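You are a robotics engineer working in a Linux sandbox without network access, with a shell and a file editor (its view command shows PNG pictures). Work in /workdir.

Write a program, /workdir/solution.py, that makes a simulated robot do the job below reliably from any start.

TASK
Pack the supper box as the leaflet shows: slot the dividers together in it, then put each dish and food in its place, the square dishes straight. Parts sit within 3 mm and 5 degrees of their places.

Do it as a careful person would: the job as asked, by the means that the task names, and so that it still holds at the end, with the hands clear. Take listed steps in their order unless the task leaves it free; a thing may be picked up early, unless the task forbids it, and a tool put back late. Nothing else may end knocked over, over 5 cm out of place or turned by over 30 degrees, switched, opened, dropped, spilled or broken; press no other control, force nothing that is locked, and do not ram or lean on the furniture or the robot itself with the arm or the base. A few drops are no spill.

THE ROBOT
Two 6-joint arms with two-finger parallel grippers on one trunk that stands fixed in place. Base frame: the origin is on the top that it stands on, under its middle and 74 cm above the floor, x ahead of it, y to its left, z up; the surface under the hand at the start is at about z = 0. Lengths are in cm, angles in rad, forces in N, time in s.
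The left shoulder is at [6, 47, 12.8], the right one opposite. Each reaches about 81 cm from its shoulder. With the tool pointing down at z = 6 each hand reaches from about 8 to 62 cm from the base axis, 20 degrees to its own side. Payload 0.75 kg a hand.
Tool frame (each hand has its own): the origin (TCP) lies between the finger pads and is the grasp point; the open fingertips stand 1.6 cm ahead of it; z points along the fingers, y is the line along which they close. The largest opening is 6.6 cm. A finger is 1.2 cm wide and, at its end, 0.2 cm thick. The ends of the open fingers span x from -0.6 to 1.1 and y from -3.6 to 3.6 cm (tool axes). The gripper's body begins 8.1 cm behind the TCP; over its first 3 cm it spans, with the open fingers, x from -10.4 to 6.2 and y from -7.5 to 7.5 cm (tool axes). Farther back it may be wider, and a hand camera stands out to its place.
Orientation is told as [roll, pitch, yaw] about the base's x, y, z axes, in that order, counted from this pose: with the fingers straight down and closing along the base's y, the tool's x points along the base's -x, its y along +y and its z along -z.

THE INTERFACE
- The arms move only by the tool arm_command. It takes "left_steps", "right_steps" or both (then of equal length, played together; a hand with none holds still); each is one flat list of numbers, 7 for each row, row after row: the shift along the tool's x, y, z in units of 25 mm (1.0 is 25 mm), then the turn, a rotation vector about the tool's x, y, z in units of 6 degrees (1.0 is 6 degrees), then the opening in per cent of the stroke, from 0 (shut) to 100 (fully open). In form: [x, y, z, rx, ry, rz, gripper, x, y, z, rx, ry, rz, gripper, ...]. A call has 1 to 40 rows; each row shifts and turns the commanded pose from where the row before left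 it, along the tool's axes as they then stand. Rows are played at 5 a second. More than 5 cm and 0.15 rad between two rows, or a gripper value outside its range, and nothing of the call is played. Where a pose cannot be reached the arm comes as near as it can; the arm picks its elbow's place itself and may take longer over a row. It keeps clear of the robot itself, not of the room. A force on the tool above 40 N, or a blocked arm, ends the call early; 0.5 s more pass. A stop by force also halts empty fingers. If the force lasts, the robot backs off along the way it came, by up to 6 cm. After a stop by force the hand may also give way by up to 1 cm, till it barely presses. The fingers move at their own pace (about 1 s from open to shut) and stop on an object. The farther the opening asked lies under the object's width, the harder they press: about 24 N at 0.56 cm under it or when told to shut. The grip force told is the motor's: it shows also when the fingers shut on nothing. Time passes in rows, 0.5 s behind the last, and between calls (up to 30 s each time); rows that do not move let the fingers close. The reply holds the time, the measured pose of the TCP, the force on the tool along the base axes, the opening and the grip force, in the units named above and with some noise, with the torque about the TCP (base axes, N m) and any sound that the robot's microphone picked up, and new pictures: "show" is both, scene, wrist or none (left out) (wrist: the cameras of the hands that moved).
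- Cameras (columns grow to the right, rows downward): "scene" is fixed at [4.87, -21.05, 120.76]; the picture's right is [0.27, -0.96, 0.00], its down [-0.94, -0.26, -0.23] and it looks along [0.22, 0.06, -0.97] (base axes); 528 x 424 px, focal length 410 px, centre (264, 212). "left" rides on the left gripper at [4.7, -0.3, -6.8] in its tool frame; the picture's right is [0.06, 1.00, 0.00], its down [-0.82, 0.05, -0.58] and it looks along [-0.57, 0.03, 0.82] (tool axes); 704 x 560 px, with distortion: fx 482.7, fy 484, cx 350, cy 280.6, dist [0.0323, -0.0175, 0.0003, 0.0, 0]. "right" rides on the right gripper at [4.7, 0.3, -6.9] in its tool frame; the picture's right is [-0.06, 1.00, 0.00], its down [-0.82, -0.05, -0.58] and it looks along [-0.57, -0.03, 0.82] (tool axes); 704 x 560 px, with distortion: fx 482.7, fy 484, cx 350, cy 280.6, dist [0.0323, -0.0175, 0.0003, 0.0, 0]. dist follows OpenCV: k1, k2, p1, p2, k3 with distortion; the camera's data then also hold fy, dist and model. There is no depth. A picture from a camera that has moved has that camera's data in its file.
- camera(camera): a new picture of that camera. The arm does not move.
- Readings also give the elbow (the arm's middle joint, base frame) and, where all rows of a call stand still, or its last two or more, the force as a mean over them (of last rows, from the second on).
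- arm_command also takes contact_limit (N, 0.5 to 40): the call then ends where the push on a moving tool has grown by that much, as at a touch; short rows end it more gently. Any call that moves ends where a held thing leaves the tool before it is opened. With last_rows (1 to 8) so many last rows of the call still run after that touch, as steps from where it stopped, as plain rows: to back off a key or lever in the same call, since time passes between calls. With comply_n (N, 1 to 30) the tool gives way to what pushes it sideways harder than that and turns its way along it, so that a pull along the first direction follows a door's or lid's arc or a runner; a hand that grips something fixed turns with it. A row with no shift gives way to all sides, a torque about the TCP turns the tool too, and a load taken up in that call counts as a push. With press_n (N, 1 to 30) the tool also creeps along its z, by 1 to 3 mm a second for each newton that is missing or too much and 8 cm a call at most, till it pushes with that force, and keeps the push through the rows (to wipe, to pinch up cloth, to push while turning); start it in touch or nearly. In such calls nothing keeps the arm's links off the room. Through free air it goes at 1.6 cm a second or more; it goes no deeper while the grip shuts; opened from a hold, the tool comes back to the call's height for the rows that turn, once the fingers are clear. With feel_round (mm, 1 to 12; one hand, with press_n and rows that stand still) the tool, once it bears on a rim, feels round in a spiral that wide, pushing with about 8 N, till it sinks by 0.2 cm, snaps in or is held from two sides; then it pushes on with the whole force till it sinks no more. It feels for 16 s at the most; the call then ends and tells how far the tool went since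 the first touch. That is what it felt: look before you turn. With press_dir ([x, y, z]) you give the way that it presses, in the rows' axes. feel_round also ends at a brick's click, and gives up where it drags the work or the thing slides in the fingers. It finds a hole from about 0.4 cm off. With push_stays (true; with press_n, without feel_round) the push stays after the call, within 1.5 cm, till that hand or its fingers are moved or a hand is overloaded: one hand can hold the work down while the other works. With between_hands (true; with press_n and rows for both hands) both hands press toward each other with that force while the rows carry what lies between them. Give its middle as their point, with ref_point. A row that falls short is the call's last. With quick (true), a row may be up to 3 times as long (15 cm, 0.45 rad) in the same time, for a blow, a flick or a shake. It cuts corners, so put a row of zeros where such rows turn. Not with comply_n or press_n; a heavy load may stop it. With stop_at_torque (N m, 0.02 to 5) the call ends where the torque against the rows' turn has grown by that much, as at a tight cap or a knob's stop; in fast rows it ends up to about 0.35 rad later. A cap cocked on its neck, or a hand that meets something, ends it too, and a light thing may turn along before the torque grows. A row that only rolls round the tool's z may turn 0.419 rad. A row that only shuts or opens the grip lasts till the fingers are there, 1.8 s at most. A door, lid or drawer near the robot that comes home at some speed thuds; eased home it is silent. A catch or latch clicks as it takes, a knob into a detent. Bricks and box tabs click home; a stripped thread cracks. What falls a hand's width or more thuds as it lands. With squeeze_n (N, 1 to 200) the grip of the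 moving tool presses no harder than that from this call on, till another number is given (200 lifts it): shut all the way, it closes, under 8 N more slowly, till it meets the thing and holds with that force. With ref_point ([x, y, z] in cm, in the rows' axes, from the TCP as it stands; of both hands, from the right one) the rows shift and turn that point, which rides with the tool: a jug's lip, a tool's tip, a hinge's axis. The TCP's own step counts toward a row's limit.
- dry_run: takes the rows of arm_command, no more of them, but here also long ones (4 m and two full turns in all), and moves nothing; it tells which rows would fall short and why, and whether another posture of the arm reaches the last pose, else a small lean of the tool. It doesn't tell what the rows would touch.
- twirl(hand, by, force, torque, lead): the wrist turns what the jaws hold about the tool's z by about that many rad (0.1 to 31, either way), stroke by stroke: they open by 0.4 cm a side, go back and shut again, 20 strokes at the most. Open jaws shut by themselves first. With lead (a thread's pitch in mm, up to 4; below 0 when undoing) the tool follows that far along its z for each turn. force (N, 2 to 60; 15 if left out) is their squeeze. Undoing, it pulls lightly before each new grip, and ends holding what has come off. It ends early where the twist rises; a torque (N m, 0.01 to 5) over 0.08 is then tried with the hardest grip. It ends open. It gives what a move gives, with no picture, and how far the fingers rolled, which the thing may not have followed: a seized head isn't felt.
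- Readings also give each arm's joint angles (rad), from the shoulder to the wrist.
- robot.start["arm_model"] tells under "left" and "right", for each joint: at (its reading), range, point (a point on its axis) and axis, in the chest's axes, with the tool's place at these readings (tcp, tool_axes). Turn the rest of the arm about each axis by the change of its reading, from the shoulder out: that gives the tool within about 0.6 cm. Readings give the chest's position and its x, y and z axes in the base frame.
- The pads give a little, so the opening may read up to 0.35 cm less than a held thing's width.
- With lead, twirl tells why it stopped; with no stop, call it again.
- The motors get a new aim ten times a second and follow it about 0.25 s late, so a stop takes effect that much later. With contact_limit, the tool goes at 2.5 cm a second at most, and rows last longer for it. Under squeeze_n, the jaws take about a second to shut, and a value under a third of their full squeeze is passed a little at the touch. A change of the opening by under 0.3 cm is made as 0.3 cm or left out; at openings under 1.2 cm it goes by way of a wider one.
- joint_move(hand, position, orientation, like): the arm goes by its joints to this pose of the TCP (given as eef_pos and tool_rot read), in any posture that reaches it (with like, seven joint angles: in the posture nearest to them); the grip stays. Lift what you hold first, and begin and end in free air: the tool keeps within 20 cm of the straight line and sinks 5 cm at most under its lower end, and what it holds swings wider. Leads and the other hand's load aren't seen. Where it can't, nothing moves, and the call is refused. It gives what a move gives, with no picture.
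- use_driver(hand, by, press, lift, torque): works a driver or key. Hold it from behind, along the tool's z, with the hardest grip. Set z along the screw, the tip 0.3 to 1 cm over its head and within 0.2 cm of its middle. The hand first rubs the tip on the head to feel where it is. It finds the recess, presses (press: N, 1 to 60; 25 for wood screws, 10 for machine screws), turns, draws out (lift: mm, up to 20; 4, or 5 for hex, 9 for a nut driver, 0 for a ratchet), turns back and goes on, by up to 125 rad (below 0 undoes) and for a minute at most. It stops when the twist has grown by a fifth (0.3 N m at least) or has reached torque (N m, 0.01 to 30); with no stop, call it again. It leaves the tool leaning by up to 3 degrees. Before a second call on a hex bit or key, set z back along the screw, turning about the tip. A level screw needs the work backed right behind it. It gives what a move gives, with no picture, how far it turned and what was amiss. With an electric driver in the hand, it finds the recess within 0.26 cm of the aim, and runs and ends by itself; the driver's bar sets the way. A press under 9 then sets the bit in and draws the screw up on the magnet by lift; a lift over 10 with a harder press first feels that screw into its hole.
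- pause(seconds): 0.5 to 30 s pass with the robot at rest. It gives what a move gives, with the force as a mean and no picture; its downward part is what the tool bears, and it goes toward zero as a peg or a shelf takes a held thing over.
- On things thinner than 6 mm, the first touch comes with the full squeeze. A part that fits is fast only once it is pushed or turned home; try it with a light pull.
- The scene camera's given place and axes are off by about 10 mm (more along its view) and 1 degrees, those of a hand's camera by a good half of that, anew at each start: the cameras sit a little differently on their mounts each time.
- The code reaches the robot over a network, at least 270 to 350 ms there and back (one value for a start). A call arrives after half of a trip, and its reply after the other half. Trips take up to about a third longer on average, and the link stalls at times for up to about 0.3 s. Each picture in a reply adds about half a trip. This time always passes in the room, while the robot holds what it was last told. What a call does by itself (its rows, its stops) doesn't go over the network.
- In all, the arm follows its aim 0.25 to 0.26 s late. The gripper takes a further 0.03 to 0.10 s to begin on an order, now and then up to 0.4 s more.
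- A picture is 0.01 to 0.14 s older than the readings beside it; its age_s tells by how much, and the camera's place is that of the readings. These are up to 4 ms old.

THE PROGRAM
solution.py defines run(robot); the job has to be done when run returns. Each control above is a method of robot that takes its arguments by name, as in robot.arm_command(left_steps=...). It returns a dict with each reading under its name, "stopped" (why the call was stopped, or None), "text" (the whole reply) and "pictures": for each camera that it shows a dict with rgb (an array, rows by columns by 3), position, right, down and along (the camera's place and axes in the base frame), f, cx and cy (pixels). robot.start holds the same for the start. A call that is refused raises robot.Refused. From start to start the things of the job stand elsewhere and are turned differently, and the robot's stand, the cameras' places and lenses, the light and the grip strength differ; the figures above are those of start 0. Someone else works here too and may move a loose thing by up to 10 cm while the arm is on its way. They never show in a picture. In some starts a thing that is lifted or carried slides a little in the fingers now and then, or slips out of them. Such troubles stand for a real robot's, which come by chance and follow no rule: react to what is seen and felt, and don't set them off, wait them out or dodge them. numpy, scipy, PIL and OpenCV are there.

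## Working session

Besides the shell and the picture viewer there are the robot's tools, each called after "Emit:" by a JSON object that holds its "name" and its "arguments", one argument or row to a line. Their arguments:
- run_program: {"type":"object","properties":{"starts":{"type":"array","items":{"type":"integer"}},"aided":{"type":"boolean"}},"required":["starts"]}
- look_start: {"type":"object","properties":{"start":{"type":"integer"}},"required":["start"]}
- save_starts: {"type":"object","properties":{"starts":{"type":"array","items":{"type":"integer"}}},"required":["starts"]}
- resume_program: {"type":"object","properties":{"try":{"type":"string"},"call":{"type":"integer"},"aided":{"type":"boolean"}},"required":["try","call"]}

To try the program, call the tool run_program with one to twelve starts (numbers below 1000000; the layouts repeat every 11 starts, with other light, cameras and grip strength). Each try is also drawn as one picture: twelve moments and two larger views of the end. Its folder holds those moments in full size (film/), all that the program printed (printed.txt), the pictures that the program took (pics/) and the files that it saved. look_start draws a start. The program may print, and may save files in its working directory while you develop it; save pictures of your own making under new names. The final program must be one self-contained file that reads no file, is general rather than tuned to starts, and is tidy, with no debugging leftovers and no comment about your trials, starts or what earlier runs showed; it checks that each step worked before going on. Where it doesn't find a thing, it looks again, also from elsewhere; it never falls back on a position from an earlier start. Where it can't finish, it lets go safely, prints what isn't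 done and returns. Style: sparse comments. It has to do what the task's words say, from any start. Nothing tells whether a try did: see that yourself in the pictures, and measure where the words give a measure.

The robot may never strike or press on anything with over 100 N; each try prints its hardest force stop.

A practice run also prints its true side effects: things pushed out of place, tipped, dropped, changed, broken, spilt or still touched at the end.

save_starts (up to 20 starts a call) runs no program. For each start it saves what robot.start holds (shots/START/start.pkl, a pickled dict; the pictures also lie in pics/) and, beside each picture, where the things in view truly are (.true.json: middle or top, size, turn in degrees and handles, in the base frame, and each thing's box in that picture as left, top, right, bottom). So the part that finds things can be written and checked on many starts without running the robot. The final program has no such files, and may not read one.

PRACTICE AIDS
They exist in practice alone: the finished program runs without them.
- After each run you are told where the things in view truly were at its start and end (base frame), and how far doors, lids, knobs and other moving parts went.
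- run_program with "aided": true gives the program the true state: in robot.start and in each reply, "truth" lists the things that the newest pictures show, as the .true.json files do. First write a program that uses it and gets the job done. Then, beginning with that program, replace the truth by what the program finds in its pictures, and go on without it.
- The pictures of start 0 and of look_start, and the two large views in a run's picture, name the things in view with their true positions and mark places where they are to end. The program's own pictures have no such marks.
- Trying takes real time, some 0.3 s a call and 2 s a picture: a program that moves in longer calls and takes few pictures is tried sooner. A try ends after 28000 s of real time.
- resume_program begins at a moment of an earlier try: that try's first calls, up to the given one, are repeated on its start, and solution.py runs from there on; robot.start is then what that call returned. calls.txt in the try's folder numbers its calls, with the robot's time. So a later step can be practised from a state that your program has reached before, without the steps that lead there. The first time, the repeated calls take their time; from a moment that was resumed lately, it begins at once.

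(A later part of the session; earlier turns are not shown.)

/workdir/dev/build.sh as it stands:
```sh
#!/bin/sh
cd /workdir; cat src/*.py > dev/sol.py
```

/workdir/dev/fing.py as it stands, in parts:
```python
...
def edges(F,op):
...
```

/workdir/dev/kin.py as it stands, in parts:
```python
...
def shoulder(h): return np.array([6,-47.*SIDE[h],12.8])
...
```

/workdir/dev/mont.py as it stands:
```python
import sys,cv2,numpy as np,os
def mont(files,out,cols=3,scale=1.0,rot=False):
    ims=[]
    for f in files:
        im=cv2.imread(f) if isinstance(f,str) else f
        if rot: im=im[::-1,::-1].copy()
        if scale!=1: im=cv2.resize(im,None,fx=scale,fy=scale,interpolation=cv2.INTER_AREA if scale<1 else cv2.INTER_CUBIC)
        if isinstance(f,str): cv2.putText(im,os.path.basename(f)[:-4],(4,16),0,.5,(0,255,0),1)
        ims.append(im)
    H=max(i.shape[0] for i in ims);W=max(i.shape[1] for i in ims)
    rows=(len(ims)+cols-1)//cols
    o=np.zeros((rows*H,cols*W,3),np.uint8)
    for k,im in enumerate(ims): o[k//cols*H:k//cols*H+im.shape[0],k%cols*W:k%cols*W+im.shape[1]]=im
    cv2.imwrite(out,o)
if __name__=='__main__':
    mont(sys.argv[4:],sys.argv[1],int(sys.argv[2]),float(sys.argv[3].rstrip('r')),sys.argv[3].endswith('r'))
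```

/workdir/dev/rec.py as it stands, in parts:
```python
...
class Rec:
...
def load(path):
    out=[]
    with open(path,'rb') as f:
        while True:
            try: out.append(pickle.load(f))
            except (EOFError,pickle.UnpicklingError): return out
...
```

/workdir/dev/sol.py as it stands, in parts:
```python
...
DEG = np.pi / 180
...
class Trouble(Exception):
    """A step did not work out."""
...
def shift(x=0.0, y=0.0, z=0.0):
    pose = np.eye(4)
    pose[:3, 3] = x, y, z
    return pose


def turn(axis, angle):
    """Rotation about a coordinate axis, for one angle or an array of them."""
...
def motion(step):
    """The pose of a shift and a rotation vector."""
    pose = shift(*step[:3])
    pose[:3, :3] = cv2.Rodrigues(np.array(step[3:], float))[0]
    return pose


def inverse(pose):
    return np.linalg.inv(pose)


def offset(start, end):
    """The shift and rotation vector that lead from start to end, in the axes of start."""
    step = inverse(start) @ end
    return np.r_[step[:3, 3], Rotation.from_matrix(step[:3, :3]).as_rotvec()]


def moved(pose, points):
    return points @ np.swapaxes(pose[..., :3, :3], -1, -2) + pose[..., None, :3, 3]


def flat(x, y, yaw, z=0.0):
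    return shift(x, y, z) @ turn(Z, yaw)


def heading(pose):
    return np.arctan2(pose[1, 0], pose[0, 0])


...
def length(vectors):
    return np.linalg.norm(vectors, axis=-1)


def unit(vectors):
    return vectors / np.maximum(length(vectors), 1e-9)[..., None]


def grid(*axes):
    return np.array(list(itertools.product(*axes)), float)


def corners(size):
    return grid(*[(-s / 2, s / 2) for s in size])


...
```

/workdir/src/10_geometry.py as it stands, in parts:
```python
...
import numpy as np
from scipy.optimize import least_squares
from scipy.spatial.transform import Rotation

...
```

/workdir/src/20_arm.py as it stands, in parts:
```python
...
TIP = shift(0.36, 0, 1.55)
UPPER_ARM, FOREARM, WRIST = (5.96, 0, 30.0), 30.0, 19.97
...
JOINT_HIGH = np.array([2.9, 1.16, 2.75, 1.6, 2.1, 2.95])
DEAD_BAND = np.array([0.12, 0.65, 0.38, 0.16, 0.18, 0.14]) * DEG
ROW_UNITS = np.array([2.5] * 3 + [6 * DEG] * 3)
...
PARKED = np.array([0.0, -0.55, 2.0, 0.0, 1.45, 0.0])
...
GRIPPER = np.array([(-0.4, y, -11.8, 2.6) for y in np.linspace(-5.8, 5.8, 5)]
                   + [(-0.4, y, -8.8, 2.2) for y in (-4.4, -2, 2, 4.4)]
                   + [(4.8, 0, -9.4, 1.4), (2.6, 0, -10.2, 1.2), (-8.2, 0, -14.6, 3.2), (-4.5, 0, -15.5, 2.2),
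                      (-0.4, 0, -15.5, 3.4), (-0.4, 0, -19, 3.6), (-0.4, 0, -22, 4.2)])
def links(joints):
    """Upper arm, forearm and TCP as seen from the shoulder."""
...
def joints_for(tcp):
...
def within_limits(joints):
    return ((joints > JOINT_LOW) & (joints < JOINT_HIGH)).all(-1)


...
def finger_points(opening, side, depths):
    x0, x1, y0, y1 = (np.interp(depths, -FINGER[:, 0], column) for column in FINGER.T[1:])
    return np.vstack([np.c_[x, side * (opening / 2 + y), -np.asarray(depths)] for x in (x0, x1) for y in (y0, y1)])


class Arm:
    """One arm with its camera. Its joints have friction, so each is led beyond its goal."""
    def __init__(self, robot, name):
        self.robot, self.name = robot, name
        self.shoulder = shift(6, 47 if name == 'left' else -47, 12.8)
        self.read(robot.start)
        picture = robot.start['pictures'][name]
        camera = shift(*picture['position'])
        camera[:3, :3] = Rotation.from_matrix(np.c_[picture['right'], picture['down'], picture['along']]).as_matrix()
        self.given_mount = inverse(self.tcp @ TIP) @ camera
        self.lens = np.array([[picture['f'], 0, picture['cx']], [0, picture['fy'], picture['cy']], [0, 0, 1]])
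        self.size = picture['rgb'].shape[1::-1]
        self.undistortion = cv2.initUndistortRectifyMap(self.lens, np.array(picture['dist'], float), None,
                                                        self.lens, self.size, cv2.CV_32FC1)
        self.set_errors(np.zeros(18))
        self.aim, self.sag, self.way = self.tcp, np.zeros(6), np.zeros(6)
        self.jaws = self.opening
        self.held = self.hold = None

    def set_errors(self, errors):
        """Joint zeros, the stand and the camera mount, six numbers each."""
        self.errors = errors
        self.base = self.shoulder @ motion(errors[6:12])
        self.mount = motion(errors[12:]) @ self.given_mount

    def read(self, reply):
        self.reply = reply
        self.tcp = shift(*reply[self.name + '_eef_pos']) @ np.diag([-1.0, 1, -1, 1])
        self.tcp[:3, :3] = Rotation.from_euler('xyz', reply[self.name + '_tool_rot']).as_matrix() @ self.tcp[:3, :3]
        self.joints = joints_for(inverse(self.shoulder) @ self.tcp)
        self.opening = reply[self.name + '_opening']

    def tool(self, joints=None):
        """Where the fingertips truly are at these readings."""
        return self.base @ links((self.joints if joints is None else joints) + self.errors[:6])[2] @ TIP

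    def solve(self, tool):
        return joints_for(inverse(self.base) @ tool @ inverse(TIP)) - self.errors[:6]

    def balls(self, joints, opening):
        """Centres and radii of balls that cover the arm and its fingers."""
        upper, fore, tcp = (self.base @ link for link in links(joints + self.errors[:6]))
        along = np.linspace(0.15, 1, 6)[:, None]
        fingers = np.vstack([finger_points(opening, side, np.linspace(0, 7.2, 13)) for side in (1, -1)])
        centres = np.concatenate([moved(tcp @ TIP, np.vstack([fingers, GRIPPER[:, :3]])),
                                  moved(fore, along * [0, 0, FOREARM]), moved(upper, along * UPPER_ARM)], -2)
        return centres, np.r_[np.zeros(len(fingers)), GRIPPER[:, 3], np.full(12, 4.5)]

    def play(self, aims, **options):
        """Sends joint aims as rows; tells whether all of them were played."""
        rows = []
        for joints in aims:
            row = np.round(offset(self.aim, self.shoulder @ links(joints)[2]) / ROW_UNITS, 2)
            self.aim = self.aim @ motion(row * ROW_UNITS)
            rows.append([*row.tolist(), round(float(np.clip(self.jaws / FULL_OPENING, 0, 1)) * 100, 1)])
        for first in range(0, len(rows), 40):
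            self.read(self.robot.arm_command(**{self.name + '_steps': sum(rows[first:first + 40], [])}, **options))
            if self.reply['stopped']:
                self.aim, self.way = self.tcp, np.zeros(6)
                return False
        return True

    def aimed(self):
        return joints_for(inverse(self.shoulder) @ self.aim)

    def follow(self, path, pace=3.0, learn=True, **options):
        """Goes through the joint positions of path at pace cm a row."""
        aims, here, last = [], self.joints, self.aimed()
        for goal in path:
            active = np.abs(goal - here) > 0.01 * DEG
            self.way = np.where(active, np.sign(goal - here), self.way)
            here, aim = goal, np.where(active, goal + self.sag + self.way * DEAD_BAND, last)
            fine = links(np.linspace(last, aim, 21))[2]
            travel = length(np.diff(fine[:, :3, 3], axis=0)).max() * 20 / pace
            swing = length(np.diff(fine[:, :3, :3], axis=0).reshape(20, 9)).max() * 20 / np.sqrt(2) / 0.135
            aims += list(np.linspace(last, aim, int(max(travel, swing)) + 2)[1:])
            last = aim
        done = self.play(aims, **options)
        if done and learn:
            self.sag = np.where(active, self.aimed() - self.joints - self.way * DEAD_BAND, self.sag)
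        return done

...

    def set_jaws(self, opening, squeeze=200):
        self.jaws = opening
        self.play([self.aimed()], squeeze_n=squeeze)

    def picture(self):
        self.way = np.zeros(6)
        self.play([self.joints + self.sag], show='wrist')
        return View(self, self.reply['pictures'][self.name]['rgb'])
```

```bash
cd /workdir/src; python - <<'E'
s=open('20_arm.py').read()
s=s.replace("DEAD_BAND = np.array([0.12, 0.65, 0.38, 0.16, 0.18, 0.14]) * DEG","DEAD_BAND = np.array([0.13, 0.7, 0.4, 0.1, 0.12, 0.06]) * DEG")
s=s.replace("""row = np.round(offset(self.aim, self.shoulder @ links(joints)[2]) / ROW_UNITS, 2)""","""row = np.round(offset(self.aim, self.shoulder @ links(joints)[2]) / ROW_UNITS, 4)""")
a=s.index("    def follow("); b=s.index("    def set_jaws")
s=s[:a]+'''    def follow(self, path, pace=3.5, learn=0.0, **options):
        """Goes through the joint positions of path at pace cm a row."""
        aims, here, last = [], self.joints, self.aimed()
        for goal in path:
            self.way = np.where(np.abs(goal - here) > 0.03 * DEG, np.sign(goal - here), self.way)
            here, aim = goal, goal + self.sag + self.way * DEAD_BAND
            steps = np.diff(links(np.linspace(last, aim, 21))[2], axis=0) * 20
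            rows = max(length(steps[:, :3, 3]).max() / pace, length(steps[:, :3, :3].reshape(20, 9)).max() / 0.195)
            aims += list(np.linspace(last, aim, int(rows) + 2)[1:])
            last = aim
        done = self.play(aims, **options)
        if done:
            self.sag = np.clip(self.sag + learn * (here - self.joints), -1.6 * DEG, 1.6 * DEG)
        return done

    def line(self, start, end):
        step = offset(start, end)
        parts = int(max(length(step[:3]) / 1.5, length(step[3:]) / 0.1)) + 1
        return self.solve(np.array([start @ motion(step * k / parts) for k in range(1, parts + 1)]))

    def slide(self, *tools, pace=1.2, learn=0.7, **options):
        """Goes through the tool poses on straight lines."""
        path = np.vstack([self.line(*pair) for pair in zip((self.tool(),) + tools, tools)])
        if np.abs(np.diff(np.vstack([self.joints, path]), axis=0)).max() > 0.6:
            raise Trouble(f'the {self.name} arm has no straight way')
        return self.follow(path, pace, learn, **options)

    def nudge(self, step, rows=1, **options):
        """Shifts the aim as it stands, which leaves the friction in the joints as it is."""
        aims = np.array([shift(*np.multiply(step, k / rows)) @ self.aim for k in range(1, rows + 1)])
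        return self.play(joints_for(inverse(self.shoulder) @ aims), **options)

    def settle(self, tool, points, slack, tries=8):
        """Comes down on tool until the points of the tool frame miss by less than slack."""
        for _ in range(tries):
            miss = moved(inverse(tool) @ self.tool(), points) - points
            if (np.abs(miss) < slack).all():
                return True
            self.slide(shift(z=0.4) @ tool, tool, learn=0.5)
        return False

'''+s[b:]
s=s.replace('''        self.way = np.zeros(6)
        self.play([self.joints + self.sag], show='wrist')''','''        self.play([self.aimed()], show='wrist')''')
s=s.replace('''        fingers = np.vstack([finger_points(opening, side, np.linspace(0, 7.2, 13)) for side in (1, -1)])
        centres = np.concatenate([moved(tcp @ TIP, np.vstack([fingers, GRIPPER[:, :3]])),
                                  moved(fore, along * [0, 0, FOREARM]), moved(upper, along * UPPER_ARM)], -2)
        return centres, np.r_[np.zeros(len(fingers)), GRIPPER[:, 3], np.full(12, 4.5)]
''','''        points = np.vstack([finger_points(opening, side, np.linspace(0, 7.2, 13)) for side in (1, -1)] + [load])
        centres = np.concatenate([moved(tcp @ TIP, np.vstack([points, GRIPPER[:, :3]])),
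                                  moved(fore, along * [0, 0, FOREARM]), moved(upper, along * UPPER_ARM)], -2)
        return centres, np.r_[np.zeros(len(points)), GRIPPER[:, 3], np.full(12, 4.5)]
''').replace('''    def balls(self, joints, opening):
        """Centres and radii of balls that cover the arm and its fingers."""''','''    def balls(self, joints, opening, load=np.zeros((0, 3))):
        """Centres and radii of balls that cover the arm, its fingers and the points of a load."""''')
s=s.replace("        self.held = self.hold = None\n","        self.load = np.zeros((0, 3))\n")
open('20_arm.py','w').write(s)
E
cat > 30_view.py <<'E'

# ---------------------------------------------------------------- pictures

BRIGHTER, LESS_RED = np.full(3, 1 / 3), np.array([-1.0, 1, 0])
MAP_CORNER, MAP_SIZE = np.array([-10.0, -78.0]), np.array([92.0, 140.0])


def project(lens, points):
    return points[..., :2] / np.maximum(points[..., 2:], 0.3) * lens.diagonal()[:2] + lens[:2, 2]


def sample(image, pixels):
    pixels = pixels.astype(np.float32)
    return cv2.remap(image, pixels[..., 0], pixels[..., 1], cv2.INTER_LINEAR, borderMode=cv2.BORDER_REPLICATE)


def fill(mask, pixels, value=1):
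    cv2.fillConvexPoly(mask, cv2.convexHull(np.clip(np.round(pixels), -9999, 9999).astype(np.int32)), value)


def draw_fingers(mask, lens, tool, opening):
    """Marks the fingers of a gripper whose tool frame is given in the camera's frame."""
    for side, depths in itertools.product((1, -1), ((0, 5.2), (5.2, 7.2))):
        fill(mask, project(lens, moved(tool, finger_points(opening, side, depths))))


def finger_mask(arm, opening, margin):
    mask = np.zeros(arm.size[::-1], np.uint8)
    draw_fingers(mask, arm.lens, inverse(arm.mount), opening)
    mask[[0, -1]] = mask[:, [0, -1]] = 1
    return cv2.dilate(mask, np.ones((2 * margin + 1,) * 2, np.uint8))


def marked(mask, pixels):
    column, row = np.moveaxis(np.clip(pixels, 0, np.array(mask.shape[::-1]) - 1).astype(int), -1, 0)
    return mask[row, column] > 0


def peak(values):
    """Where each row is highest, between its samples, and how high."""
    rows, best = np.arange(len(values)), values[:, 1:-1].argmax(1) + 1
    before, top, after = (values[rows, best + k] for k in (-1, 0, 1))
    return best + np.clip((before - after) / np.minimum(2 * (before - 2 * top + after), -1e-9), -0.5, 0.5), top


def strokes(segments, spacing):
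    """Points and directions along segments (start, end, colour weights of the edge)."""
    points, tangents, weights = [], [], []
    for start, end, weight in segments:
        run = np.subtract(end, start)
        count = int(length(run) / spacing) + 1
        points.append(start + (np.arange(count)[:, None] + 0.5) / count * run)
        tangents.append(np.tile(unit(run), (count, 1)))
        weights.append(np.tile(weight, (count, 1)))
    return np.vstack(points), np.vstack(tangents), np.vstack(weights)


@dataclass
class Matches:
    """Points of a model and the edges found for them in a picture."""
    lens: np.ndarray
    points: np.ndarray
    pixels: np.ndarray
    normals: np.ndarray
    sought: int

    def misses(self, pose):
        return ((project(self.lens, moved(pose, self.points)) - self.pixels) * self.normals).sum(1)


class View:
    """An undistorted picture of a hand camera."""

    def __init__(self, arm, rgb):
        self.arm, self.joints, self.opening, self.lens = arm, arm.joints, arm.opening, arm.lens
        self.rgb = cv2.remap(rgb, *arm.undistortion, cv2.INTER_CUBIC, borderMode=cv2.BORDER_REPLICATE)
        self.hide()

    @property
    def camera(self):
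        return self.arm.tool(self.joints) @ self.arm.mount

    def hide(self, other=None):
        """Masks the camera's own fingers and, if given, the other arm."""
        self.hidden = finger_mask(self.arm, self.opening, 6)
        if other:
            back, mask = inverse(self.camera), np.zeros_like(self.hidden)
            draw_fingers(mask, self.lens, back @ other.tool(), other.opening)
            centres, radii = other.balls(other.joints, other.opening)
            for centre, radius in zip(moved(back, centres), radii):
                if radius and centre[2] > radius:
                    fill(mask, project(self.lens, centre + corners([1.7 * radius] * 3)))
            self.hidden |= cv2.dilate(mask, np.ones((9, 9), np.uint8))

    def pixels(self, points):
        return project(self.lens, moved(inverse(self.camera), points))

    def sees(self, points):
        return ~marked(self.hidden, self.pixels(points)) & (moved(inverse(self.camera), points)[..., 2] > 3)

    def ground(self, pixels, height):
        camera = self.camera
        rays = np.c_[pixels, np.ones(len(pixels))] @ (camera[:3, :3] @ inverse(self.lens)).T
        return camera[:3, 3] + rays * (height - camera[2, 3]) / np.minimum(rays[:, 2:], -0.05)

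    def from_above(self, image, height, cell):
        """The image laid on a level plane, 0 where the plane is not seen."""
        x, y = np.meshgrid(*[start + cell * np.arange(int(size / cell)) for start, size in zip(MAP_CORNER, MAP_SIZE)])
        points = np.dstack([x, y, np.full_like(x, height)])
        return sample(image.astype(np.float32), self.pixels(points)) * self.sees(points)

    def across(self, pose, points, tangents, reach):
        """Picture lines across the outline of a model, from inside to outside."""
        pixels = project(self.lens, moved(pose, points))
        along = unit(project(self.lens, moved(pose, points + 0.01 * tangents)) - pixels)
        normals = along[:, ::-1] * [1, -1]
        lines = pixels[:, None] + np.arange(-reach, reach + 0.1, 0.5)[:, None] * normals[:, None]
        colours = np.mean([sample(self.rgb.astype(np.float32), lines + k * along[:, None]) for k in (-1.5, 0, 1.5)], 0)
        return pixels, normals, lines, colours

    def match(self, pose, outline, reach, masked=True):
        """Seeks the edges of a model whose pose is given in the camera's frame."""
        points, tangents, weights = outline
        pixels, normals, lines, colours = self.across(pose, points, tangents, reach + 1.5)
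        if reach <= 6:
            colours = 255 * (colours / 255) ** 2.2
        signal = (colours * weights[:, None]).sum(2)
        rise = signal[:, 4:] - signal[:, :-4]
        ahead = moved(pose, points)[:, 2] > 2
        sought = ahead & (pixels > 5).all(1) & (pixels < np.subtract(self.arm.size, 6)).all(1)
        if masked:
            rise[marked(self.hidden, lines[:, 2:-2])] = 0
            sought &= ~marked(self.hidden, pixels)
        place, strength = peak(rise)
        good = sought & (strength > (2.5 if reach <= 6 else 8))
        found = pixels + (place[:, None] / 2 - reach - 0.5) * normals
        return Matches(self.lens, points[good], found[good], normals[good], sought.sum())


def refine(pose, spread, reaches, eyes, seek, centre=None):
    """Fits a pose to edges. eyes are (view, camera pose), spread the prior's widths in the pose's axes.

    Returns the pose and the share of the sought points that lie on an edge."""
    spread, centre = np.asarray(spread, float), pose if centre is None else centre
    free, backs = spread > 0, [inverse(camera) for _, camera in eyes]
    step = offset(centre, pose)
    for reach in reaches:
        matches = [seek(view, back @ centre @ motion(step), reach) for (view, _), back in zip(eyes, backs)]
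        tolerance = max(reach / 5, 0.6)

        def misses(values):
            step[free] = values
            trial = centre @ motion(step)
            errors = np.concatenate([m.misses(back @ trial) for m, back in zip(matches, backs)]) / tolerance
            return np.r_[np.sign(errors) * np.sqrt(np.log1p(errors ** 2)), values / spread[free]]

        misses(least_squares(misses, step[free], x_scale=spread[free], max_nfev=8).x)
    pose = centre @ motion(step)
    close = sum((np.abs(m.misses(back @ pose)) < 1.6).sum() for m, back in zip(matches, backs))
    return pose, close / max(sum(m.sought for m in matches), 20), matches


def best_rectangle(chart, cell, size, rim, steps):
    """The level pose at which a rectangle is most filled, and its surround least, in a chart."""
    radius = int((length(np.array(size)) / 2 + rim) / cell)
    points = np.dstack(np.meshgrid(*[np.arange(-radius, radius + 1) * cell] * 2))
    best = -np.inf, None
    for yaw in np.arange(steps) * np.pi / steps:
        beyond = (np.abs(points @ turn(Z, yaw)[:2, :2]) - np.array(size) / 2).max(2)
        kernel = np.where(beyond < 0, 1, -1.0 * (beyond < rim)).astype(np.float32)
        _, score, _, place = cv2.minMaxLoc(cv2.filter2D(chart, -1, kernel, borderType=cv2.BORDER_CONSTANT))
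        if score > best[0]:
            best = score, flat(*(MAP_CORNER + cell * np.array(place)), yaw)
    return best[1]

E
cat > 40_box.py <<'E'

# ---------------------------------------------------------------- box and calibration

BOX_INSIDE, BOX_OUTSIDE, BOX_HEIGHT, BOX_FLOOR = (27.0, 18.0), (28.2, 19.2), 4.4, 0.6
BOX_RIM = grid(np.linspace(-13.5, 13.5, 7), (-9, 9), [BOX_HEIGHT])
BOX_RIM = np.vstack([BOX_RIM, grid((-13.5, 13.5), np.linspace(-4.5, 4.5, 3), [BOX_HEIGHT])])
ERROR_SPREAD = np.r_[np.array([1, 1, 1, 3, 3, 3]) * DEG, [0.5] * 3, [0.5 * DEG] * 3, [0.6] * 3, [0.8 * DEG] * 3]


def match_box(view, pose, reach):
    """The red-to-black inner edge of the rim and, close up, the outer edge against the table."""
    eye, segments = inverse(pose)[:3, 3], []
    for side in range(4):
        spin = turn(Z, side * np.pi / 2)
        far, wide = (13.51, 9.0) if side % 2 == 0 else (9.0, 13.51)
        outside = spin[:3, 0] @ eye > far
        lines = [(far + 0.03, 4.38, LESS_RED) if outside else (far, 4.29, LESS_RED)]
        if reach < 10 and spin[:3, 0] @ eye < far + 0.5:
            lines.append((far + 0.585, 4.38, BRIGHTER))
        segments += [(*moved(spin, np.array([[x, wide - 0.5, z], [x, 0.5 - wide, z]])), tone) for x, z, tone in lines]
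    return view.match(pose, strokes(segments, 0.6), reach)


def spot_box(views):
    charts = [view.from_above(np.where(view.rgb[..., 0] > 2.0 * view.rgb[..., 1] + 10, 1, -0.6), BOX_HEIGHT, 0.5)
              for view in views]
    if max((chart > 0).sum() for chart in charts) < 500:
        return None
    return best_rectangle(max(charts, key=lambda chart: (chart > 0).sum()), 0.5, BOX_INSIDE, 3, 60)


def match_fingers(view, pose, reach):
    segments = []
    for side in (1, -1):
        chain = (np.array([[-2.13, 0.45, -4.55], [-0.51, 0, 0], [0.5, 0, 0], [0.5, 0.168, 0], [1.0, 1.3, -2.55]])
                 + [0, view.opening / 2, 0]) * [1, side, 1]
        for start, end in (chain[0:2], chain[1:3], chain[3:5]):
            start, end = start + 0.12 * unit(end - start), end + 0.12 * unit(start - end)
            segments.append((start, end, BRIGHTER) if side > 0 else (end, start, BRIGHTER))
    return view.match(pose, strokes(segments, 0.1), reach, masked=False)


def measure_fingers(views):
    """Matches the outline of the open fingers in the mean of pictures with various backgrounds."""
    arm = views[0].arm
    blend = View(arm, views[0].rgb)
    blend.rgb, blend.opening = np.mean([view.rgb for view in views], 0), views[0].opening
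    pose, share, matches = refine(np.eye(4), ERROR_SPREAD[12:] * [1, 1, 1, 2, 2, 2], (70, 45, 25, 12, 6, 3, 3),
                                  [(blend, arm.given_mount)], match_fingers)
    if share < 0.6:
        raise Trouble(f'the {arm.name} camera does not show its fingers')
    arm.set_errors(np.r_[arm.errors[:12], offset(pose, np.eye(4))])
    return matches[0]


def adjust(arms, box, sightings, fingers):
    """Finds the arms' errors and the box's pose that explain all sightings (view, matches) of the rim."""
    spread = np.r_[np.tile(ERROR_SPREAD, len(arms)), 20, 20, 1]

    def misses(values):
        for arm, errors in zip(arms, values[:-3].reshape(-1, 18)):
            arm.set_errors(errors)
        pose = box @ flat(*values[-3:])
        errors = np.concatenate([matches.misses(inverse(view.camera) @ pose) for view, matches in sightings]
                                + [fingers[arm].misses(inverse(arm.mount)) for arm in arms])
        return np.r_[errors / (1 + errors ** 2 / 2) ** 0.25, 2 * values / spread]

    start = np.concatenate([arm.errors for arm in arms] + [np.zeros(3)])
    values = least_squares(misses, start, x_scale=spread, method='lm', max_nfev=12 * len(start)).x
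    misses(values)
    return box @ flat(*values[-3:])

E
cat > 60_motion.py <<'E'

# ---------------------------------------------------------------- moving about

TRAVEL_HEIGHT = 7.0
POLE = [(shift(z=60), np.array([2.5, 2.5, 60])), (shift(z=2), np.array([4.5, 4.5, 2.5]))]
BACK_OF_TABLE = (shift(66, 0, 14), np.array([17, 90, 14]))


def distance_to(blocks, centres, radii):
    """The least distance of each set of balls from the blocks (pose, half sizes)."""
    least = np.full(centres.shape[:-2], np.inf)
    for pose, half in blocks:
        beyond = np.abs(moved(inverse(pose), centres)) - half
        least = np.minimum(least, (length(np.maximum(beyond, 0)) + np.minimum(beyond.max(-1), 0) - radii).min(-1))
    return least


def blocked(blocks, eyes, points):
    """For each eye and point, whether a block lies between them."""
    hit = np.zeros(np.broadcast_shapes(eyes.shape, points.shape)[:-1], bool)
    for pose, half in blocks:
        start, end = moved(inverse(pose), eyes), moved(inverse(pose), points)
        times = (np.array([-half, half]).reshape(2, *[1] * hit.ndim, 3) - start) / (end - start + 1e-9)
        hit |= times.min(0).max(-1) < np.minimum(times.max(0).min(-1), 0.995)
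    return hit


class Cell:
    """The two arms and what stands in their way."""

    def __init__(self, robot):
        self.arms = [Arm(robot, 'left'), Arm(robot, 'right')]
        self.random = np.random.default_rng(0)
        self.furniture = [BACK_OF_TABLE]
        self.box = None

    def other(self, arm):
        return self.arms[arm is self.arms[0]]

    def room(self, arm, joints, opening=None, load=None, floor=TRAVEL_HEIGHT, mate=None):
        """How far the arm is, at these joints, from the floor level, the furniture and the other arm."""
        centres, radii = arm.balls(joints, arm.opening if opening is None else opening,
                                   arm.load if load is None else load)
        other = self.other(arm)
        stands = [(a.shoulder @ shift(z=-5), np.array([5.5, 5.5, 8])) for a in self.arms]
        room = np.minimum(distance_to(self.furniture + POLE, centres, radii) - 1.5,
                          distance_to(stands, centres[..., :-6, :], radii[:-6]) - 1)
        for centre, radius in zip(*other.balls(other.joints if mate is None else mate, other.opening, other.load)):
            if radius or not self.random.integers(1) and False:
                room = np.minimum(room, (length(centres - centre) - radii).min(-1) - radius - 2)
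        return np.minimum(room, (centres[..., 2] - radii).min(-1) - floor)

    def route(self, arm, goal):
        """Joint positions that lead to goal through free air, or None."""
        def folded(joints, share):
            return joints + share * (PARKED - joints) * [0, 1, 1, 1, 1, 0]

        start = arm.joints
        needed = min(0, self.room(arm, np.array([start, goal])).min() - 0.2)
        middle = (start + goal) / 2
        ways = [[]] + [[folded(middle, share)] for share in (0.15, 0.3, 0.6)]
        ways += [[folded(start, share), folded(goal, share)] for share in (0.2, 0.5, 1)]
        ways += [[middle + self.random.normal(0, 0.45, 6) * [1, 0.6, 0.6, 1, 1, 2]] for _ in range(40)]
        for way in ways:
            stops = [start, *way, goal]
            joints = np.vstack([np.linspace(a, b, int(np.abs(b - a).max() / 0.07) + 4)
                                for a, b in zip(stops, stops[1:])])
            if within_limits(np.array(stops[1:])).all() and self.room(arm, joints).min() > needed:
                return stops[1:]
        return None

    def travel(self, arm, goal):
        way = self.route(arm, goal)
        if way is None and self.park(self.other(arm)):
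            way = self.route(arm, goal)
        if way is None:
            raise Trouble(f'the {arm.name} arm has no free way')
        if not arm.follow(way, 2.5 if len(arm.load) else 4.0):
            raise Trouble(f'the {arm.name} arm was stopped on its way ({arm.reply["stopped"]})')

    def park(self, arm):
        """Folds an empty arm away; tells whether it moved."""
        way = None if len(arm.load) or np.abs(arm.joints - PARKED).max() < 0.1 else self.route(arm, PARKED)
        return way is not None and arm.follow(way, 4.0)

    def viewpoints(self, arm, points, distance, elevation, blocks=(), count=1500):
        """Random free joint positions that aim the camera at the points, with the share of them seen."""
        azimuth, roll = self.random.uniform(-np.pi, np.pi, (2, count))
        cameras = (shift(*points.mean(0)) @ turn(Z, azimuth)
                   @ turn(Y, np.pi / 2 + self.random.uniform(*elevation, count) * DEG) @ turn(Z, roll))
        cameras[:, :3, 3] -= self.random.uniform(*distance, (count, 1)) * cameras[:, :3, 2]
        cameras = cameras @ turn(X, -self.random.uniform(0.02, 0.25, count))
        joints = arm.solve(cameras @ inverse(arm.mount))
        joints, cameras = joints[within_limits(joints)], cameras[within_limits(joints)]
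        seen = ~marked(finger_mask(arm, arm.opening, 20), project(arm.lens, moved(inverse(cameras), points)))
        seen &= ~blocked([*blocks, *self.furniture, *POLE], cameras[:, None, :3, 3], points[None])
        other = self.other(arm)
        for centre, radius in zip(*other.balls(other.joints, other.opening)):
            if radius:
                rays = points - cameras[:, None, :3, 3]
                part = np.clip(((centre - cameras[:, None, :3, 3]) * rays).sum(2) / (rays ** 2).sum(2), 0, 1)
                seen &= length(cameras[:, None, :3, 3] + part[..., None] * rays - centre) > radius + 0.5
        return joints, cameras, seen.mean(1)

    def snap(self, arm):
        view = arm.picture()
        view.hide(self.other(arm))
        return view

    def look(self, arms, points, distance, elevation, blocks=(), liking=None):
        """Takes a picture of the points with whichever of the arms does it best."""
        choices = []
        for arm in arms:
            joints, cameras, seen = self.viewpoints(arm, points, distance, elevation, blocks)
            costs = 10 * (1 - seen) + 0.25 * length(joints - arm.joints) - (liking(cameras) if liking else 0)
            order = np.argsort(costs)[:120]
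            order = order[(self.room(arm, joints[order]) > 0.5) & (seen[order] > 0.4)]
            choices += [(costs[k], arm, joints[k]) for k in order[:4]]
        for _, arm, joints in sorted(choices, key=lambda choice: choice[0]):
            if self.route(arm, joints):
                self.travel(arm, joints)
                return self.snap(arm)
        return None

    def survey(self, arm):
        """Pictures of the arm's side of the table from high up."""
        side = np.sign(arm.shoulder[1, 3])
        views = []
        for x, y in ((18, 42), (50, 45), (52, 12), (32, 2), (14, 16)):
            area = np.array([x, side * y, 0]) + grid((-10, 0, 10), (-10, 0, 10), [0])
            views.append(self.look([arm], area, (48, 56), (50, 90), liking=lambda cameras: cameras[:, 2, 3] / 8))
        return [view for view in views if view]

    def calibration_poses(self, arm, count):
        """Views of the box that differ as much as can be, in a short order."""
        joints, _, seen = self.viewpoints(arm, moved(self.box, BOX_RIM), (24, 48), (38, 90), count=5000)
        joints = joints[np.argsort(-seen)[:max((seen > 0.7).sum(), 60)][:400]]
        joints = joints[self.room(arm, joints) > 3]
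        if len(joints) < count:
            raise Trouble(f'the {arm.name} arm cannot look at the box')
        scaled = joints * [3, 1.5, 1.5, 1, 1, 0.6]
        chosen = [0]
        while len(chosen) < count:
            chosen.append(length(scaled[:, None] - scaled[chosen]).min(1).argmax())
        poses, rest = [arm.joints], list(joints[chosen])
        while rest:
            poses.append(rest.pop(length(np.array(rest) - poses[-1]).argmin()))
        return poses[1:]

    def calibrate(self):
        """Calibrates both arms on the box and returns the pictures taken."""
        surveys, fingers, sightings = {}, {}, []
        for arm in self.arms:
            self.park(self.other(arm))
            surveys[arm] = self.survey(arm)
            fingers[arm] = measure_fingers(surveys[arm])
            for view in surveys[arm]:
                view.hide(self.other(arm))
        self.box = spot_box(sum(surveys.values(), []))
        if self.box is None:
            raise Trouble('the box was not found')
        for arm in self.arms[::-1]:
            self.park(self.other(arm))
            views = []
            for joints in self.calibration_poses(arm, 10):
                self.travel(arm, joints)
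                views.append(self.snap(arm))
                sighting = sight_box(views[-1], self.box)
                if sighting:
                    sightings.append(sighting)
                    self.box = adjust([arm], self.box, [s for s in sightings if s[0].arm is arm], fingers)
            surveys[arm] += views
            fingers[arm] = measure_fingers(surveys[arm])
        self.box = adjust(self.arms, self.box, sightings, fingers)
        self.sightings = sightings
        return sum(surveys.values(), [])

E
cat >> 40_box.py <<'E'

def sight_box(view, box):
    """Matches the rim in one picture without trusting the camera's pose."""
    spread, eyes = [4, 4, 4, 0.1, 0.1, 0.1], [(view, view.camera)]
    for fresh in (False, True):
        start = spot_box([view]) if fresh else box
        if start is not None:
            start = start @ turn(Z, np.pi * (start[:2, 0] @ box[:2, 0] < 0))
            _, share, matches = refine(start, spread, (45, 25, 12, 6, 3, 3), eyes, match_box)
            if share > 0.8 and len(matches[0].points) > 90:
                return view, matches[0]
    return None

E
sed -i 's/            if radius or not self.random.integers(1) and False:/            if radius:/' 60_motion.py
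/workdir/dev/build.sh; cat > /tmp/a.py <<'E'
import sys; sys.path.insert(0,'/workdir/dev')
from sol import *
from rec import *
import pickle
np.set_printoptions(precision=2,suppress=True,linewidth=200)
class R: start=pickle.load(open('/workdir/shots/8/start.pkl','rb'))
L=pickle.load(open('/workdir/runs/005_start8/log.pkl','rb'))
c=Cell(R); box=flat(23.1,7.2,-7*DEG); S=[];F={}
import time
for a in c.arms:
    V=[]
    for e in L:
        if e['tag']=='box' and e['h']==a.name: a.read(e['read']); V.append(View(a,e['pic']['rgb']))
    t=time.time(); F[a]=measure_fingers(V[::3]); print(a.errors[12:]*[1,1,1,57,57,57],time.time()-t); F[a]=measure_fingers(V); print(a.errors[12:]*[1,1,1,57,57,57])
    for v in V: v.hide()
    t=time.time(); b=spot_box(V[:2]); print(b[:2,3],heading(b)/DEG,time.time()-t)
    for v in V:
        t=time.time(); s=sight_box(v,box); t1=time.time()
        if s: S.append(s); box=adjust([a],box,[s for s in S if s[0].arm is a],F)
        print(s and (len(s[1].points),s[1].sought),round(t1-t,2),round(time.time()-t1,2),end=';')
box=adjust(c.arms,box,S,F); print(box[:2,3],heading(box)/DEG)
for a in c.arms: print(a.errors*np.r_[[57.3]*6,1,1,1,[57.3]*3,1,1,1,[57.3]*3])
print(np.array([np.median(np.abs(m.misses(inverse(v.camera)@box))) for v,m in S]))
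t=time.time(); P=c.viewpoints(c.arms[0],moved(box,BOX_RIM),(24,48),(38,90)); print(len(P[0]),(P[2]>.7).sum(),time.time()-t)
t=time.time(); print(c.route(c.arms[0],PARKED),time.time()-t)
E
cd /workdir; OMP_NUM_THREADS=1 python /tmp/a.py
```

```text
[-0.16 -0.5   0.27 -0.31  0.12 -0.19] 0.07216215133666992
[-0.16 -0.5   0.27 -0.31  0.13 -0.18]
[24.  8.] 174.0 0.17168474197387695
None 0.19 0.0;None 0.19 0.0;None 0.19 0.0;None 0.2 0.0;None 0.2 0.0;None 0.19 0.0;None 0.2 0.0;None 0.2 0.0;None 0.21 0.0;None 0.21 0.0;None 0.2 0.0;None 0.21 0.0;None 0.2 0.0;None 0.19 0.0;[0.24 0.17 0.94 0.57 0.37 0.03] 0.054117441177368164
[0.24 0.17 0.94 0.58 0.38 0.03]
[23.   5.5] 0.0 0.15924334526062012
(176, np.int64(179)) 0.22 0.06;(184, np.int64(184)) 0.02 0.04;None 0.2 0.0;None 0.2 0.0;None 0.2 0.0;None 0.2 0.0;None 0.2 0.0;None 0.2 0.0;(197, np.int64(197)) 0.02 0.05;None 0.21 0.0;(195, np.int64(196)) 0.02 0.06;(231, np.int64(231)) 0.02 0.07;(177, np.int64(177)) 0.02 0.08;(218, np.int64(223)) 0.02 0.08;[23.08  7.3 ] -6.317529409897059
[ 0.    0.    0.    0.    0.    0.    0.    0.    0.    0.    0.    0.   -0.16 -0.5   0.27 -0.29  0.13 -0.16]
[-0.   -0.2  -0.1   1.03 -0.89  4.45 -0.   -0.   -0.09  0.06  0.1  -0.    0.24  0.17  0.94  0.37  0.42 -0.12]
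[0.25 0.28 0.16 0.24 0.17 0.25 0.14]
642 313 0.03453207015991211
[array([ 0.  , -0.55,  2.  ,  0.  ,  1.45,  0.  ])] 0.0069081783294677734
```

```bash
cd /workdir; cat > dev/show.py <<'E'
import cv2,numpy as np,sol
from mont import mont
def base(view,gamma=.8,mask=True):
    im=(255*(np.asarray(view.rgb)[...,::-1]/255.)**gamma).astype(np.uint8).copy()
    if mask: cv2.drawContours(im,cv2.findContours(view.hidden,cv2.RETR_LIST,1)[0],-1,(255,0,255),1)
    return im
def dots(im,uv,c,r=1):
    for u in uv:
        if np.abs(u).max()<5000: cv2.circle(im,tuple(np.round(u*4).astype(int)),r*4,c,-1,cv2.LINE_AA,2)
    return im
def matches(im,m,pose):
    e=np.abs(m.misses(pose)); dots(im,sol.project(m.lens,sol.moved(pose,m.points)),(255,255,0)); dots(im,m.pixels[e<1.6],(0,255,0)); return dots(im,m.pixels[e>=1.6],(255,0,0))
def text(im,s,y=16):
    cv2.putText(im,s,(4,y),0,.55,(0,0,0),3); cv2.putText(im,s,(4,y),0,.55,(0,255,255),1); return im
E
cat > /tmp/b.py <<'E'
exec(open('/tmp/a.py').read().split('for a in c.arms:')[0])
import show
a=c.arms[0];V=[]
for e in L:
    if e['tag']=='box' and e['h']==a.name: a.read(e['read']); V.append(View(a,e['pic']['rgb']))
measure_fingers(V); ims=[]
for v in V[:3]:
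    v.hide()
    for reaches in((45,),(45,25,12,6,3,3)):
        p,s,m=refine(spot_box([v]),[4,4,4,.1,.1,.1],reaches,[(v,v.camera)],match_box); ims.append(show.text(show.matches(show.base(v),m[0],inverse(v.camera)@p),'%.2f'%s))
show.mont(ims[::2]+ims[1::2],'/workdir/w/a.png',3,.7)
E
OMP_NUM_THREADS=1 python /tmp/b.py
```

```text
(no output)
```

View /workdir/w/a.png

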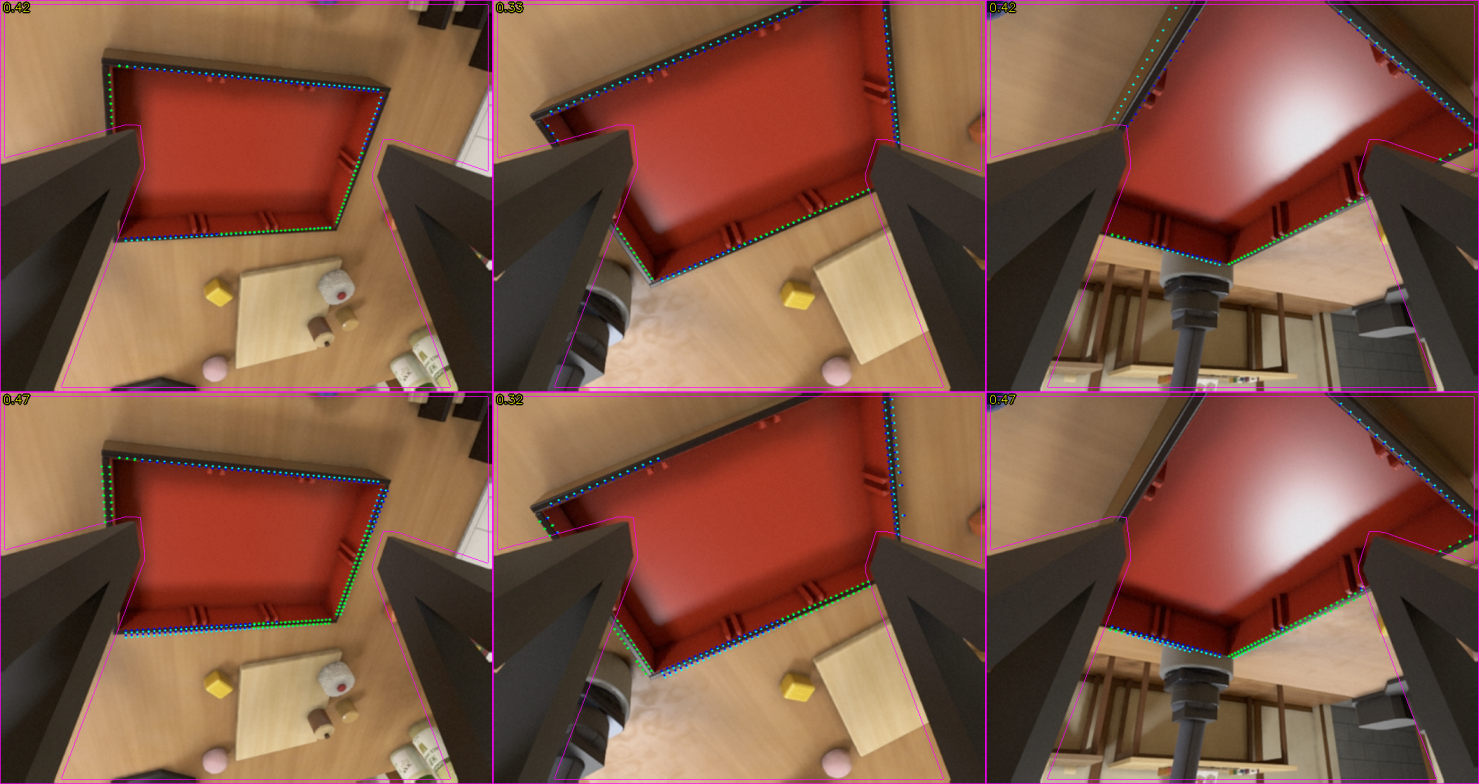

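```bash
cd /workdir/src; python - <<'E'
s=open('10_geometry.py').read()
s=s.replace("from scipy.optimize import least_squares\n","")
s+='''
def robust_fit(misses, start, spread, tolerance, rounds=5):
    """Gauss-Newton with Cauchy weights and a prior of the given widths about zero."""
    values = np.array(start, float)
    for _ in range(rounds):
        errors = misses(values)
        slopes = np.array([misses(values + step) - errors for step in np.diag(spread) * 1e-4]) * 1e4
        weighted = slopes / (tolerance ** 2 + errors ** 2)
        values -= spread * np.linalg.solve(weighted @ slopes.T + np.eye(len(values)),
                                           weighted @ errors + values / spread)
    return values

'''
open('10_geometry.py','w').write(s)
s=open('30_view.py').read()
a=s.index("    spread, centre = np.asarray(spread"); b=s.index("    close = sum(")
s=s[:a]+'''    spread, centre = np.maximum(spread, 1e-5), pose if centre is None else centre
    backs, step = [inverse(camera) @ centre for _, camera in eyes], offset(centre, pose)
    for reach in reaches:
        matches = [seek(view, back @ motion(step), reach) for (view, _), back in zip(eyes, backs)]
        step = robust_fit(lambda v: np.concatenate([m.misses(b @ motion(v)) for m, b in zip(matches, backs)]),
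                          step, spread, max(reach / 4, 0.8))
    pose = centre @ motion(step)
'''+s[b:].replace("m.misses(back @ pose)","m.misses(back @ motion(step))")
open('30_view.py','w').write(s)
s=open('40_box.py').read()
a=s.index("        errors = np.concatenate([matches.misses"); b=s.index("    misses(values)\n    return box")
s=s[:a]+'''        return np.concatenate([matches.misses(inverse(view.camera) @ pose) for view, matches in sightings]
                              + [fingers[arm].misses(inverse(arm.mount)) for arm in arms])

    values = np.concatenate([arm.errors for arm in arms] + [np.zeros(3)])
    for tolerance in (30, 6, 1.5):
        values = robust_fit(misses, values, spread, tolerance, 3)
'''+s[b:]
open('40_box.py','w').write(s)
E
cd ..; dev/build.sh; OMP_NUM_THREADS=1 python /tmp/a.py | sed 's/np.int64//g'
```

```text
[-0.16 -0.5   0.27 -0.31  0.12 -0.19] 0.053028106689453125
[-0.16 -0.5   0.27 -0.31  0.14 -0.18]
[24.  8.] 174.0 0.16299915313720703
(207, (207)) 0.02 0.02;(183, (184)) 0.02 0.04;(149, (151)) 0.02 0.05;(217, (217)) 0.02 0.06;(243, (243)) 0.02 0.07;(180, (180)) 0.02 0.09;(162, (168)) 0.02 0.1;(188, (188)) 0.02 0.11;(210, (212)) 0.02 0.13;(154, (164)) 0.02 0.14;(191, (191)) 0.02 0.15;(188, (191)) 0.02 0.16;(174, (181)) 0.02 0.17;(188, (193)) 0.02 0.19;[0.24 0.17 0.94 0.57 0.37 0.03] 0.044269561767578125
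[0.24 0.17 0.94 0.58 0.39 0.03]
[23.   5.5] 0.0 0.16084599494934082
(175, (178)) 0.02 0.02;(183, (183)) 0.02 0.04;(175, (180)) 0.02 0.05;(195, (195)) 0.02 0.06;(129, (129)) 0.02 0.07;(189, (189)) 0.02 0.09;(188, (189)) 0.02 0.1;(198, (200)) 0.02 0.11;(197, (197)) 0.02 0.12;(221, (223)) 0.02 0.14;(195, (196)) 0.02 0.15;(231, (231)) 0.02 0.17;(176, (176)) 0.02 0.18;(193, (194)) 0.02 0.19;[23.33  7.15] -6.570402299587475
[ 0.17 -0.11 -0.19 -0.91 -0.67  0.34 -0.    0.09 -0.01 -0.26  0.29  0.04 -0.16 -0.5   0.27 -0.14  0.19 -0.1 ]
[-0.2  -0.1  -0.1   1.02 -0.94  4.37  0.01 -0.09 -0.01  0.09  0.11 -0.05  0.24  0.17  0.94  0.42  0.42 -0.07]
[0.24 0.13 0.43 0.12 0.17 0.25 0.27 0.31 0.29 0.27 0.19 0.21 0.44 0.31 0.24 0.35 0.25 0.34 0.38 0.19 0.38 0.25 0.16 0.61 0.25 0.15 0.28 0.15]
632 312 0.03429222106933594
[array([ 0.  , -0.55,  2.  ,  0.  ,  1.45,  0.  ])] 0.007117271423339844
```

```bash
cat > /workdir/solution.py <<'E'
import sys; sys.path.insert(0,'/workdir/dev')
from sol import *
from rec import Rec
import pickle
def run(robot):
    robot=Rec(robot); c=Cell(robot); things={}
    def note():
        for t in robot.last.get('truth') or []: things[t['name'],tuple(np.round(t['centre']))]=t
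    snap=c.snap
    def s2(arm): v=snap(arm); note(); return v
    c.snap=s2; note()
    views=c.calibrate(); out=[('cal',v) for v in views]
    print('box',np.round(c.box[:2,3],2),round(heading(c.box)/DEG,1),len(c.sightings),robot.n,np.round([np.median(np.abs(m.misses(inverse(v.camera)@c.box))) for v,m in c.sightings],1).max())
    L=robot.truth['leaflet']; c.furniture=[(flat(*L['centre'][:2],L['yaw']*DEG,13),np.array([21,9.7,13.5])),(shift(72,-50,12),np.array([6,12,12])),(shift(70,40,5),np.array([6,10,5]))]
    try:
      for (name,_),t in sorted(things.items(),key=lambda k:k[1]['centre'][1]):
        if any(w in name for w in('jar','bottle','leaflet','board','box','divider')) and 'rack' not in name: continue
        big='rack' in name; P=np.array(t['centre'])+corners([12,20,3] if big else [5,5,3])
        arm=c.arms[int(t['centre'][1]<0)]; c.park(c.other(arm))
        v=c.look([arm],P,(30,36) if big else(20,24),(70,90))
        if v is None: v=c.look(c.arms,P,(22,34),(45,90))
        if v is None: print('no view',name); continue
        out.append((name,v)); d=v.camera[:3,2]
        v=c.look([arm],P,(26,34) if big else(20,26),(40,60),liking=lambda C:-2*C[:,:3,2]@d)
        if v: out.append((name,v))
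    finally:
      pickle.dump(dict(errors=[a.errors for a in c.arms],box=c.box,things=list(things.values()),views=[(n,v.arm.name,v.joints,v.opening,v.rgb,np.packbits(v.hidden)) for n,v in out]),open('views.pkl','wb'))
E
sed -i 's/RUNNONE//' /workdir/solution.py
```

```text
(no output)
```

Emit:
{"name": "run_program", "arguments": {
  "starts": [0,3],
  "aided": true
}}

```text
start 0: the program ran to its end; ended at 246 s after 97 calls; force stops 0; side effects: none; picture: runs/012_start0/film.png
truly, at the start (base frame, cm): lacquer supper box middle [37.7, -15.2, 2.2], turned -67.0 degrees; long divider middle [43.3, 18.2, 2.4], turned -99.0 degrees; short divider middle [34.5, 19.6, 2.4], turned -99.0 degrees; short divider middle [38.9, 18.9, 2.4], turned -99.0 degrees; little blue bowl middle [11.2, 3.5, 1.3], turned -157.0 degrees; square white dish middle [3.3, 16.6, 0.9], turned 41.0 degrees; square green dish middle [17.5, 17.6, 0.9], turned -172.0 degrees; simmered radish round middle [49.9, -35.9, 1.6], turned -104.0 degrees; grilled salmon piece middle [47.9, -42.1, 1.2], turned 10.0 degrees; rolled omelette slice middle [29.3, -63.6, 1.2], turned 1.0 degrees; moulded rice cake middle [20.5, -58.0, 1.9], turned 84.0 degrees; lidded soy pot middle [35.1, -45.0, 3.7], turned 158.0 degrees; pink bean sweet middle [42.5, -61.2, 1.6], turned -164.0 degrees; pickled plums jar middle [68.9, 44.0, 4.3], turned -78.0 degrees; divider rack middle [38.9, 18.9, 0.8], turned -99.0 degrees; rice seasoning jar middle [67.7, 35.0, 4.8], turned -96.0 degrees
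truly, at the end (base frame, cm): lacquer supper box middle [37.7, -15.2, 2.2], turned -67.0 degrees; long divider middle [43.3, 18.2, 2.4], turned -99.0 degrees; short divider middle [34.5, 19.6, 2.4], turned -99.0 degrees; short divider middle [38.9, 18.9, 2.4], turned -99.0 degrees; little blue bowl middle [11.2, 3.5, 1.3], turned -157.0 degrees; square white dish middle [3.3, 16.6, 0.9], turned 41.0 degrees; square green dish middle [17.5, 17.6, 0.9], turned -172.0 degrees; simmered radish round middle [49.9, -35.9, 1.6], turned -104.0 degrees; grilled salmon piece middle [47.9, -42.1, 1.2], turned 10.0 degrees; moulded rice cake middle [20.5, -58.0, 1.9], turned 84.0 degrees; lidded soy pot middle [35.1, -45.0, 3.7], turned 158.0 degrees; pink bean sweet middle [42.5, -61.2, 1.6], turned -164.0 degrees; divider rack middle [38.9, 18.9, 0.8], turned -99.0 degrees; food board middle [32.4, -46.0, 0.6], turned -90.0 degrees; rice seasoning jar middle [67.7, 35.0, 4.8], turned -96.0 degrees; pickled plums jar middle [68.9, 44.0, 4.3], turned -78.0 degrees
box [ 37.48 -15.08] 113.3 20 55 0.4

start 3: the program ran to its end; ended at 263 s after 99 calls; force stops 0; side effects: none; picture: runs/012_start3/film.png
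truly, at the start (base frame, cm): lacquer supper box middle [26.9, -14.2, 2.2], turned 161.0 degrees; long divider middle [52.1, 16.0, 2.4], turned -96.0 degrees; short divider middle [43.2, 17.0, 2.4], turned -96.0 degrees; short divider middle [47.6, 16.5, 2.4], turned -96.0 degrees; little blue bowl middle [50.7, -5.7, 1.3], turned -124.0 degrees; square white dish middle [14.9, 10.7, 0.9], turned 180.0 degrees; square green dish middle [21.4, 32.7, 0.9], turned -134.0 degrees; simmered radish round middle [58.8, -54.8, 1.7], turned -72.0 degrees; grilled salmon piece middle [36.2, -46.2, 2.4], turned -37.0 degrees; rolled omelette slice middle [47.4, -63.1, 1.2], turned 33.0 degrees; moulded rice cake middle [24.6, -35.6, 1.9], turned 7.0 degrees; lidded soy pot middle [52.6, -33.9, 1.9], turned -73.0 degrees; pink bean sweet middle [48.5, -50.8, 2.8], turned 169.0 degrees; food board middle [43.5, -49.1, 0.6], turned -71.0 degrees; pickled plums jar middle [73.9, 44.0, 4.3], turned -78.0 degrees; rice seasoning jar middle [72.7, 35.0, 4.8], turned -96.0 degrees
truly, at the end (base frame, cm): lacquer supper box middle [26.9, -14.2, 2.2], turned 161.0 degrees; long divider middle [52.1, 16.0, 2.4], turned -96.0 degrees; short divider middle [43.2, 17.0, 2.4], turned -96.0 degrees; short divider middle [47.6, 16.5, 2.4], turned -96.0 degrees; little blue bowl middle [50.7, -5.7, 1.3], turned -124.0 degrees; square white dish middle [14.9, 10.7, 0.9], turned 180.0 degrees; square green dish middle [21.4, 32.7, 0.9], turned -134.0 degrees; simmered radish round middle [58.8, -54.8, 1.7], turned -72.0 degrees; grilled salmon piece middle [36.2, -46.2, 2.4], turned -37.0 degrees; rolled omelette slice middle [47.4, -63.1, 1.2], turned 33.0 degrees; moulded rice cake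 middle [24.6, -35.6, 1.9], turned 7.0 degrees; lidded soy pot middle [52.6, -33.9, 1.9], turned -73.0 degrees; pink bean sweet middle [48.5, -50.8, 2.8], turned 169.0 degrees; food board middle [43.5, -49.1, 0.6], turned -71.0 degrees; divider rack middle [47.6, 16.5, 0.8], turned -96.0 degrees
box [ 27.11 -13.77] 161.3 20 57 0.9
```

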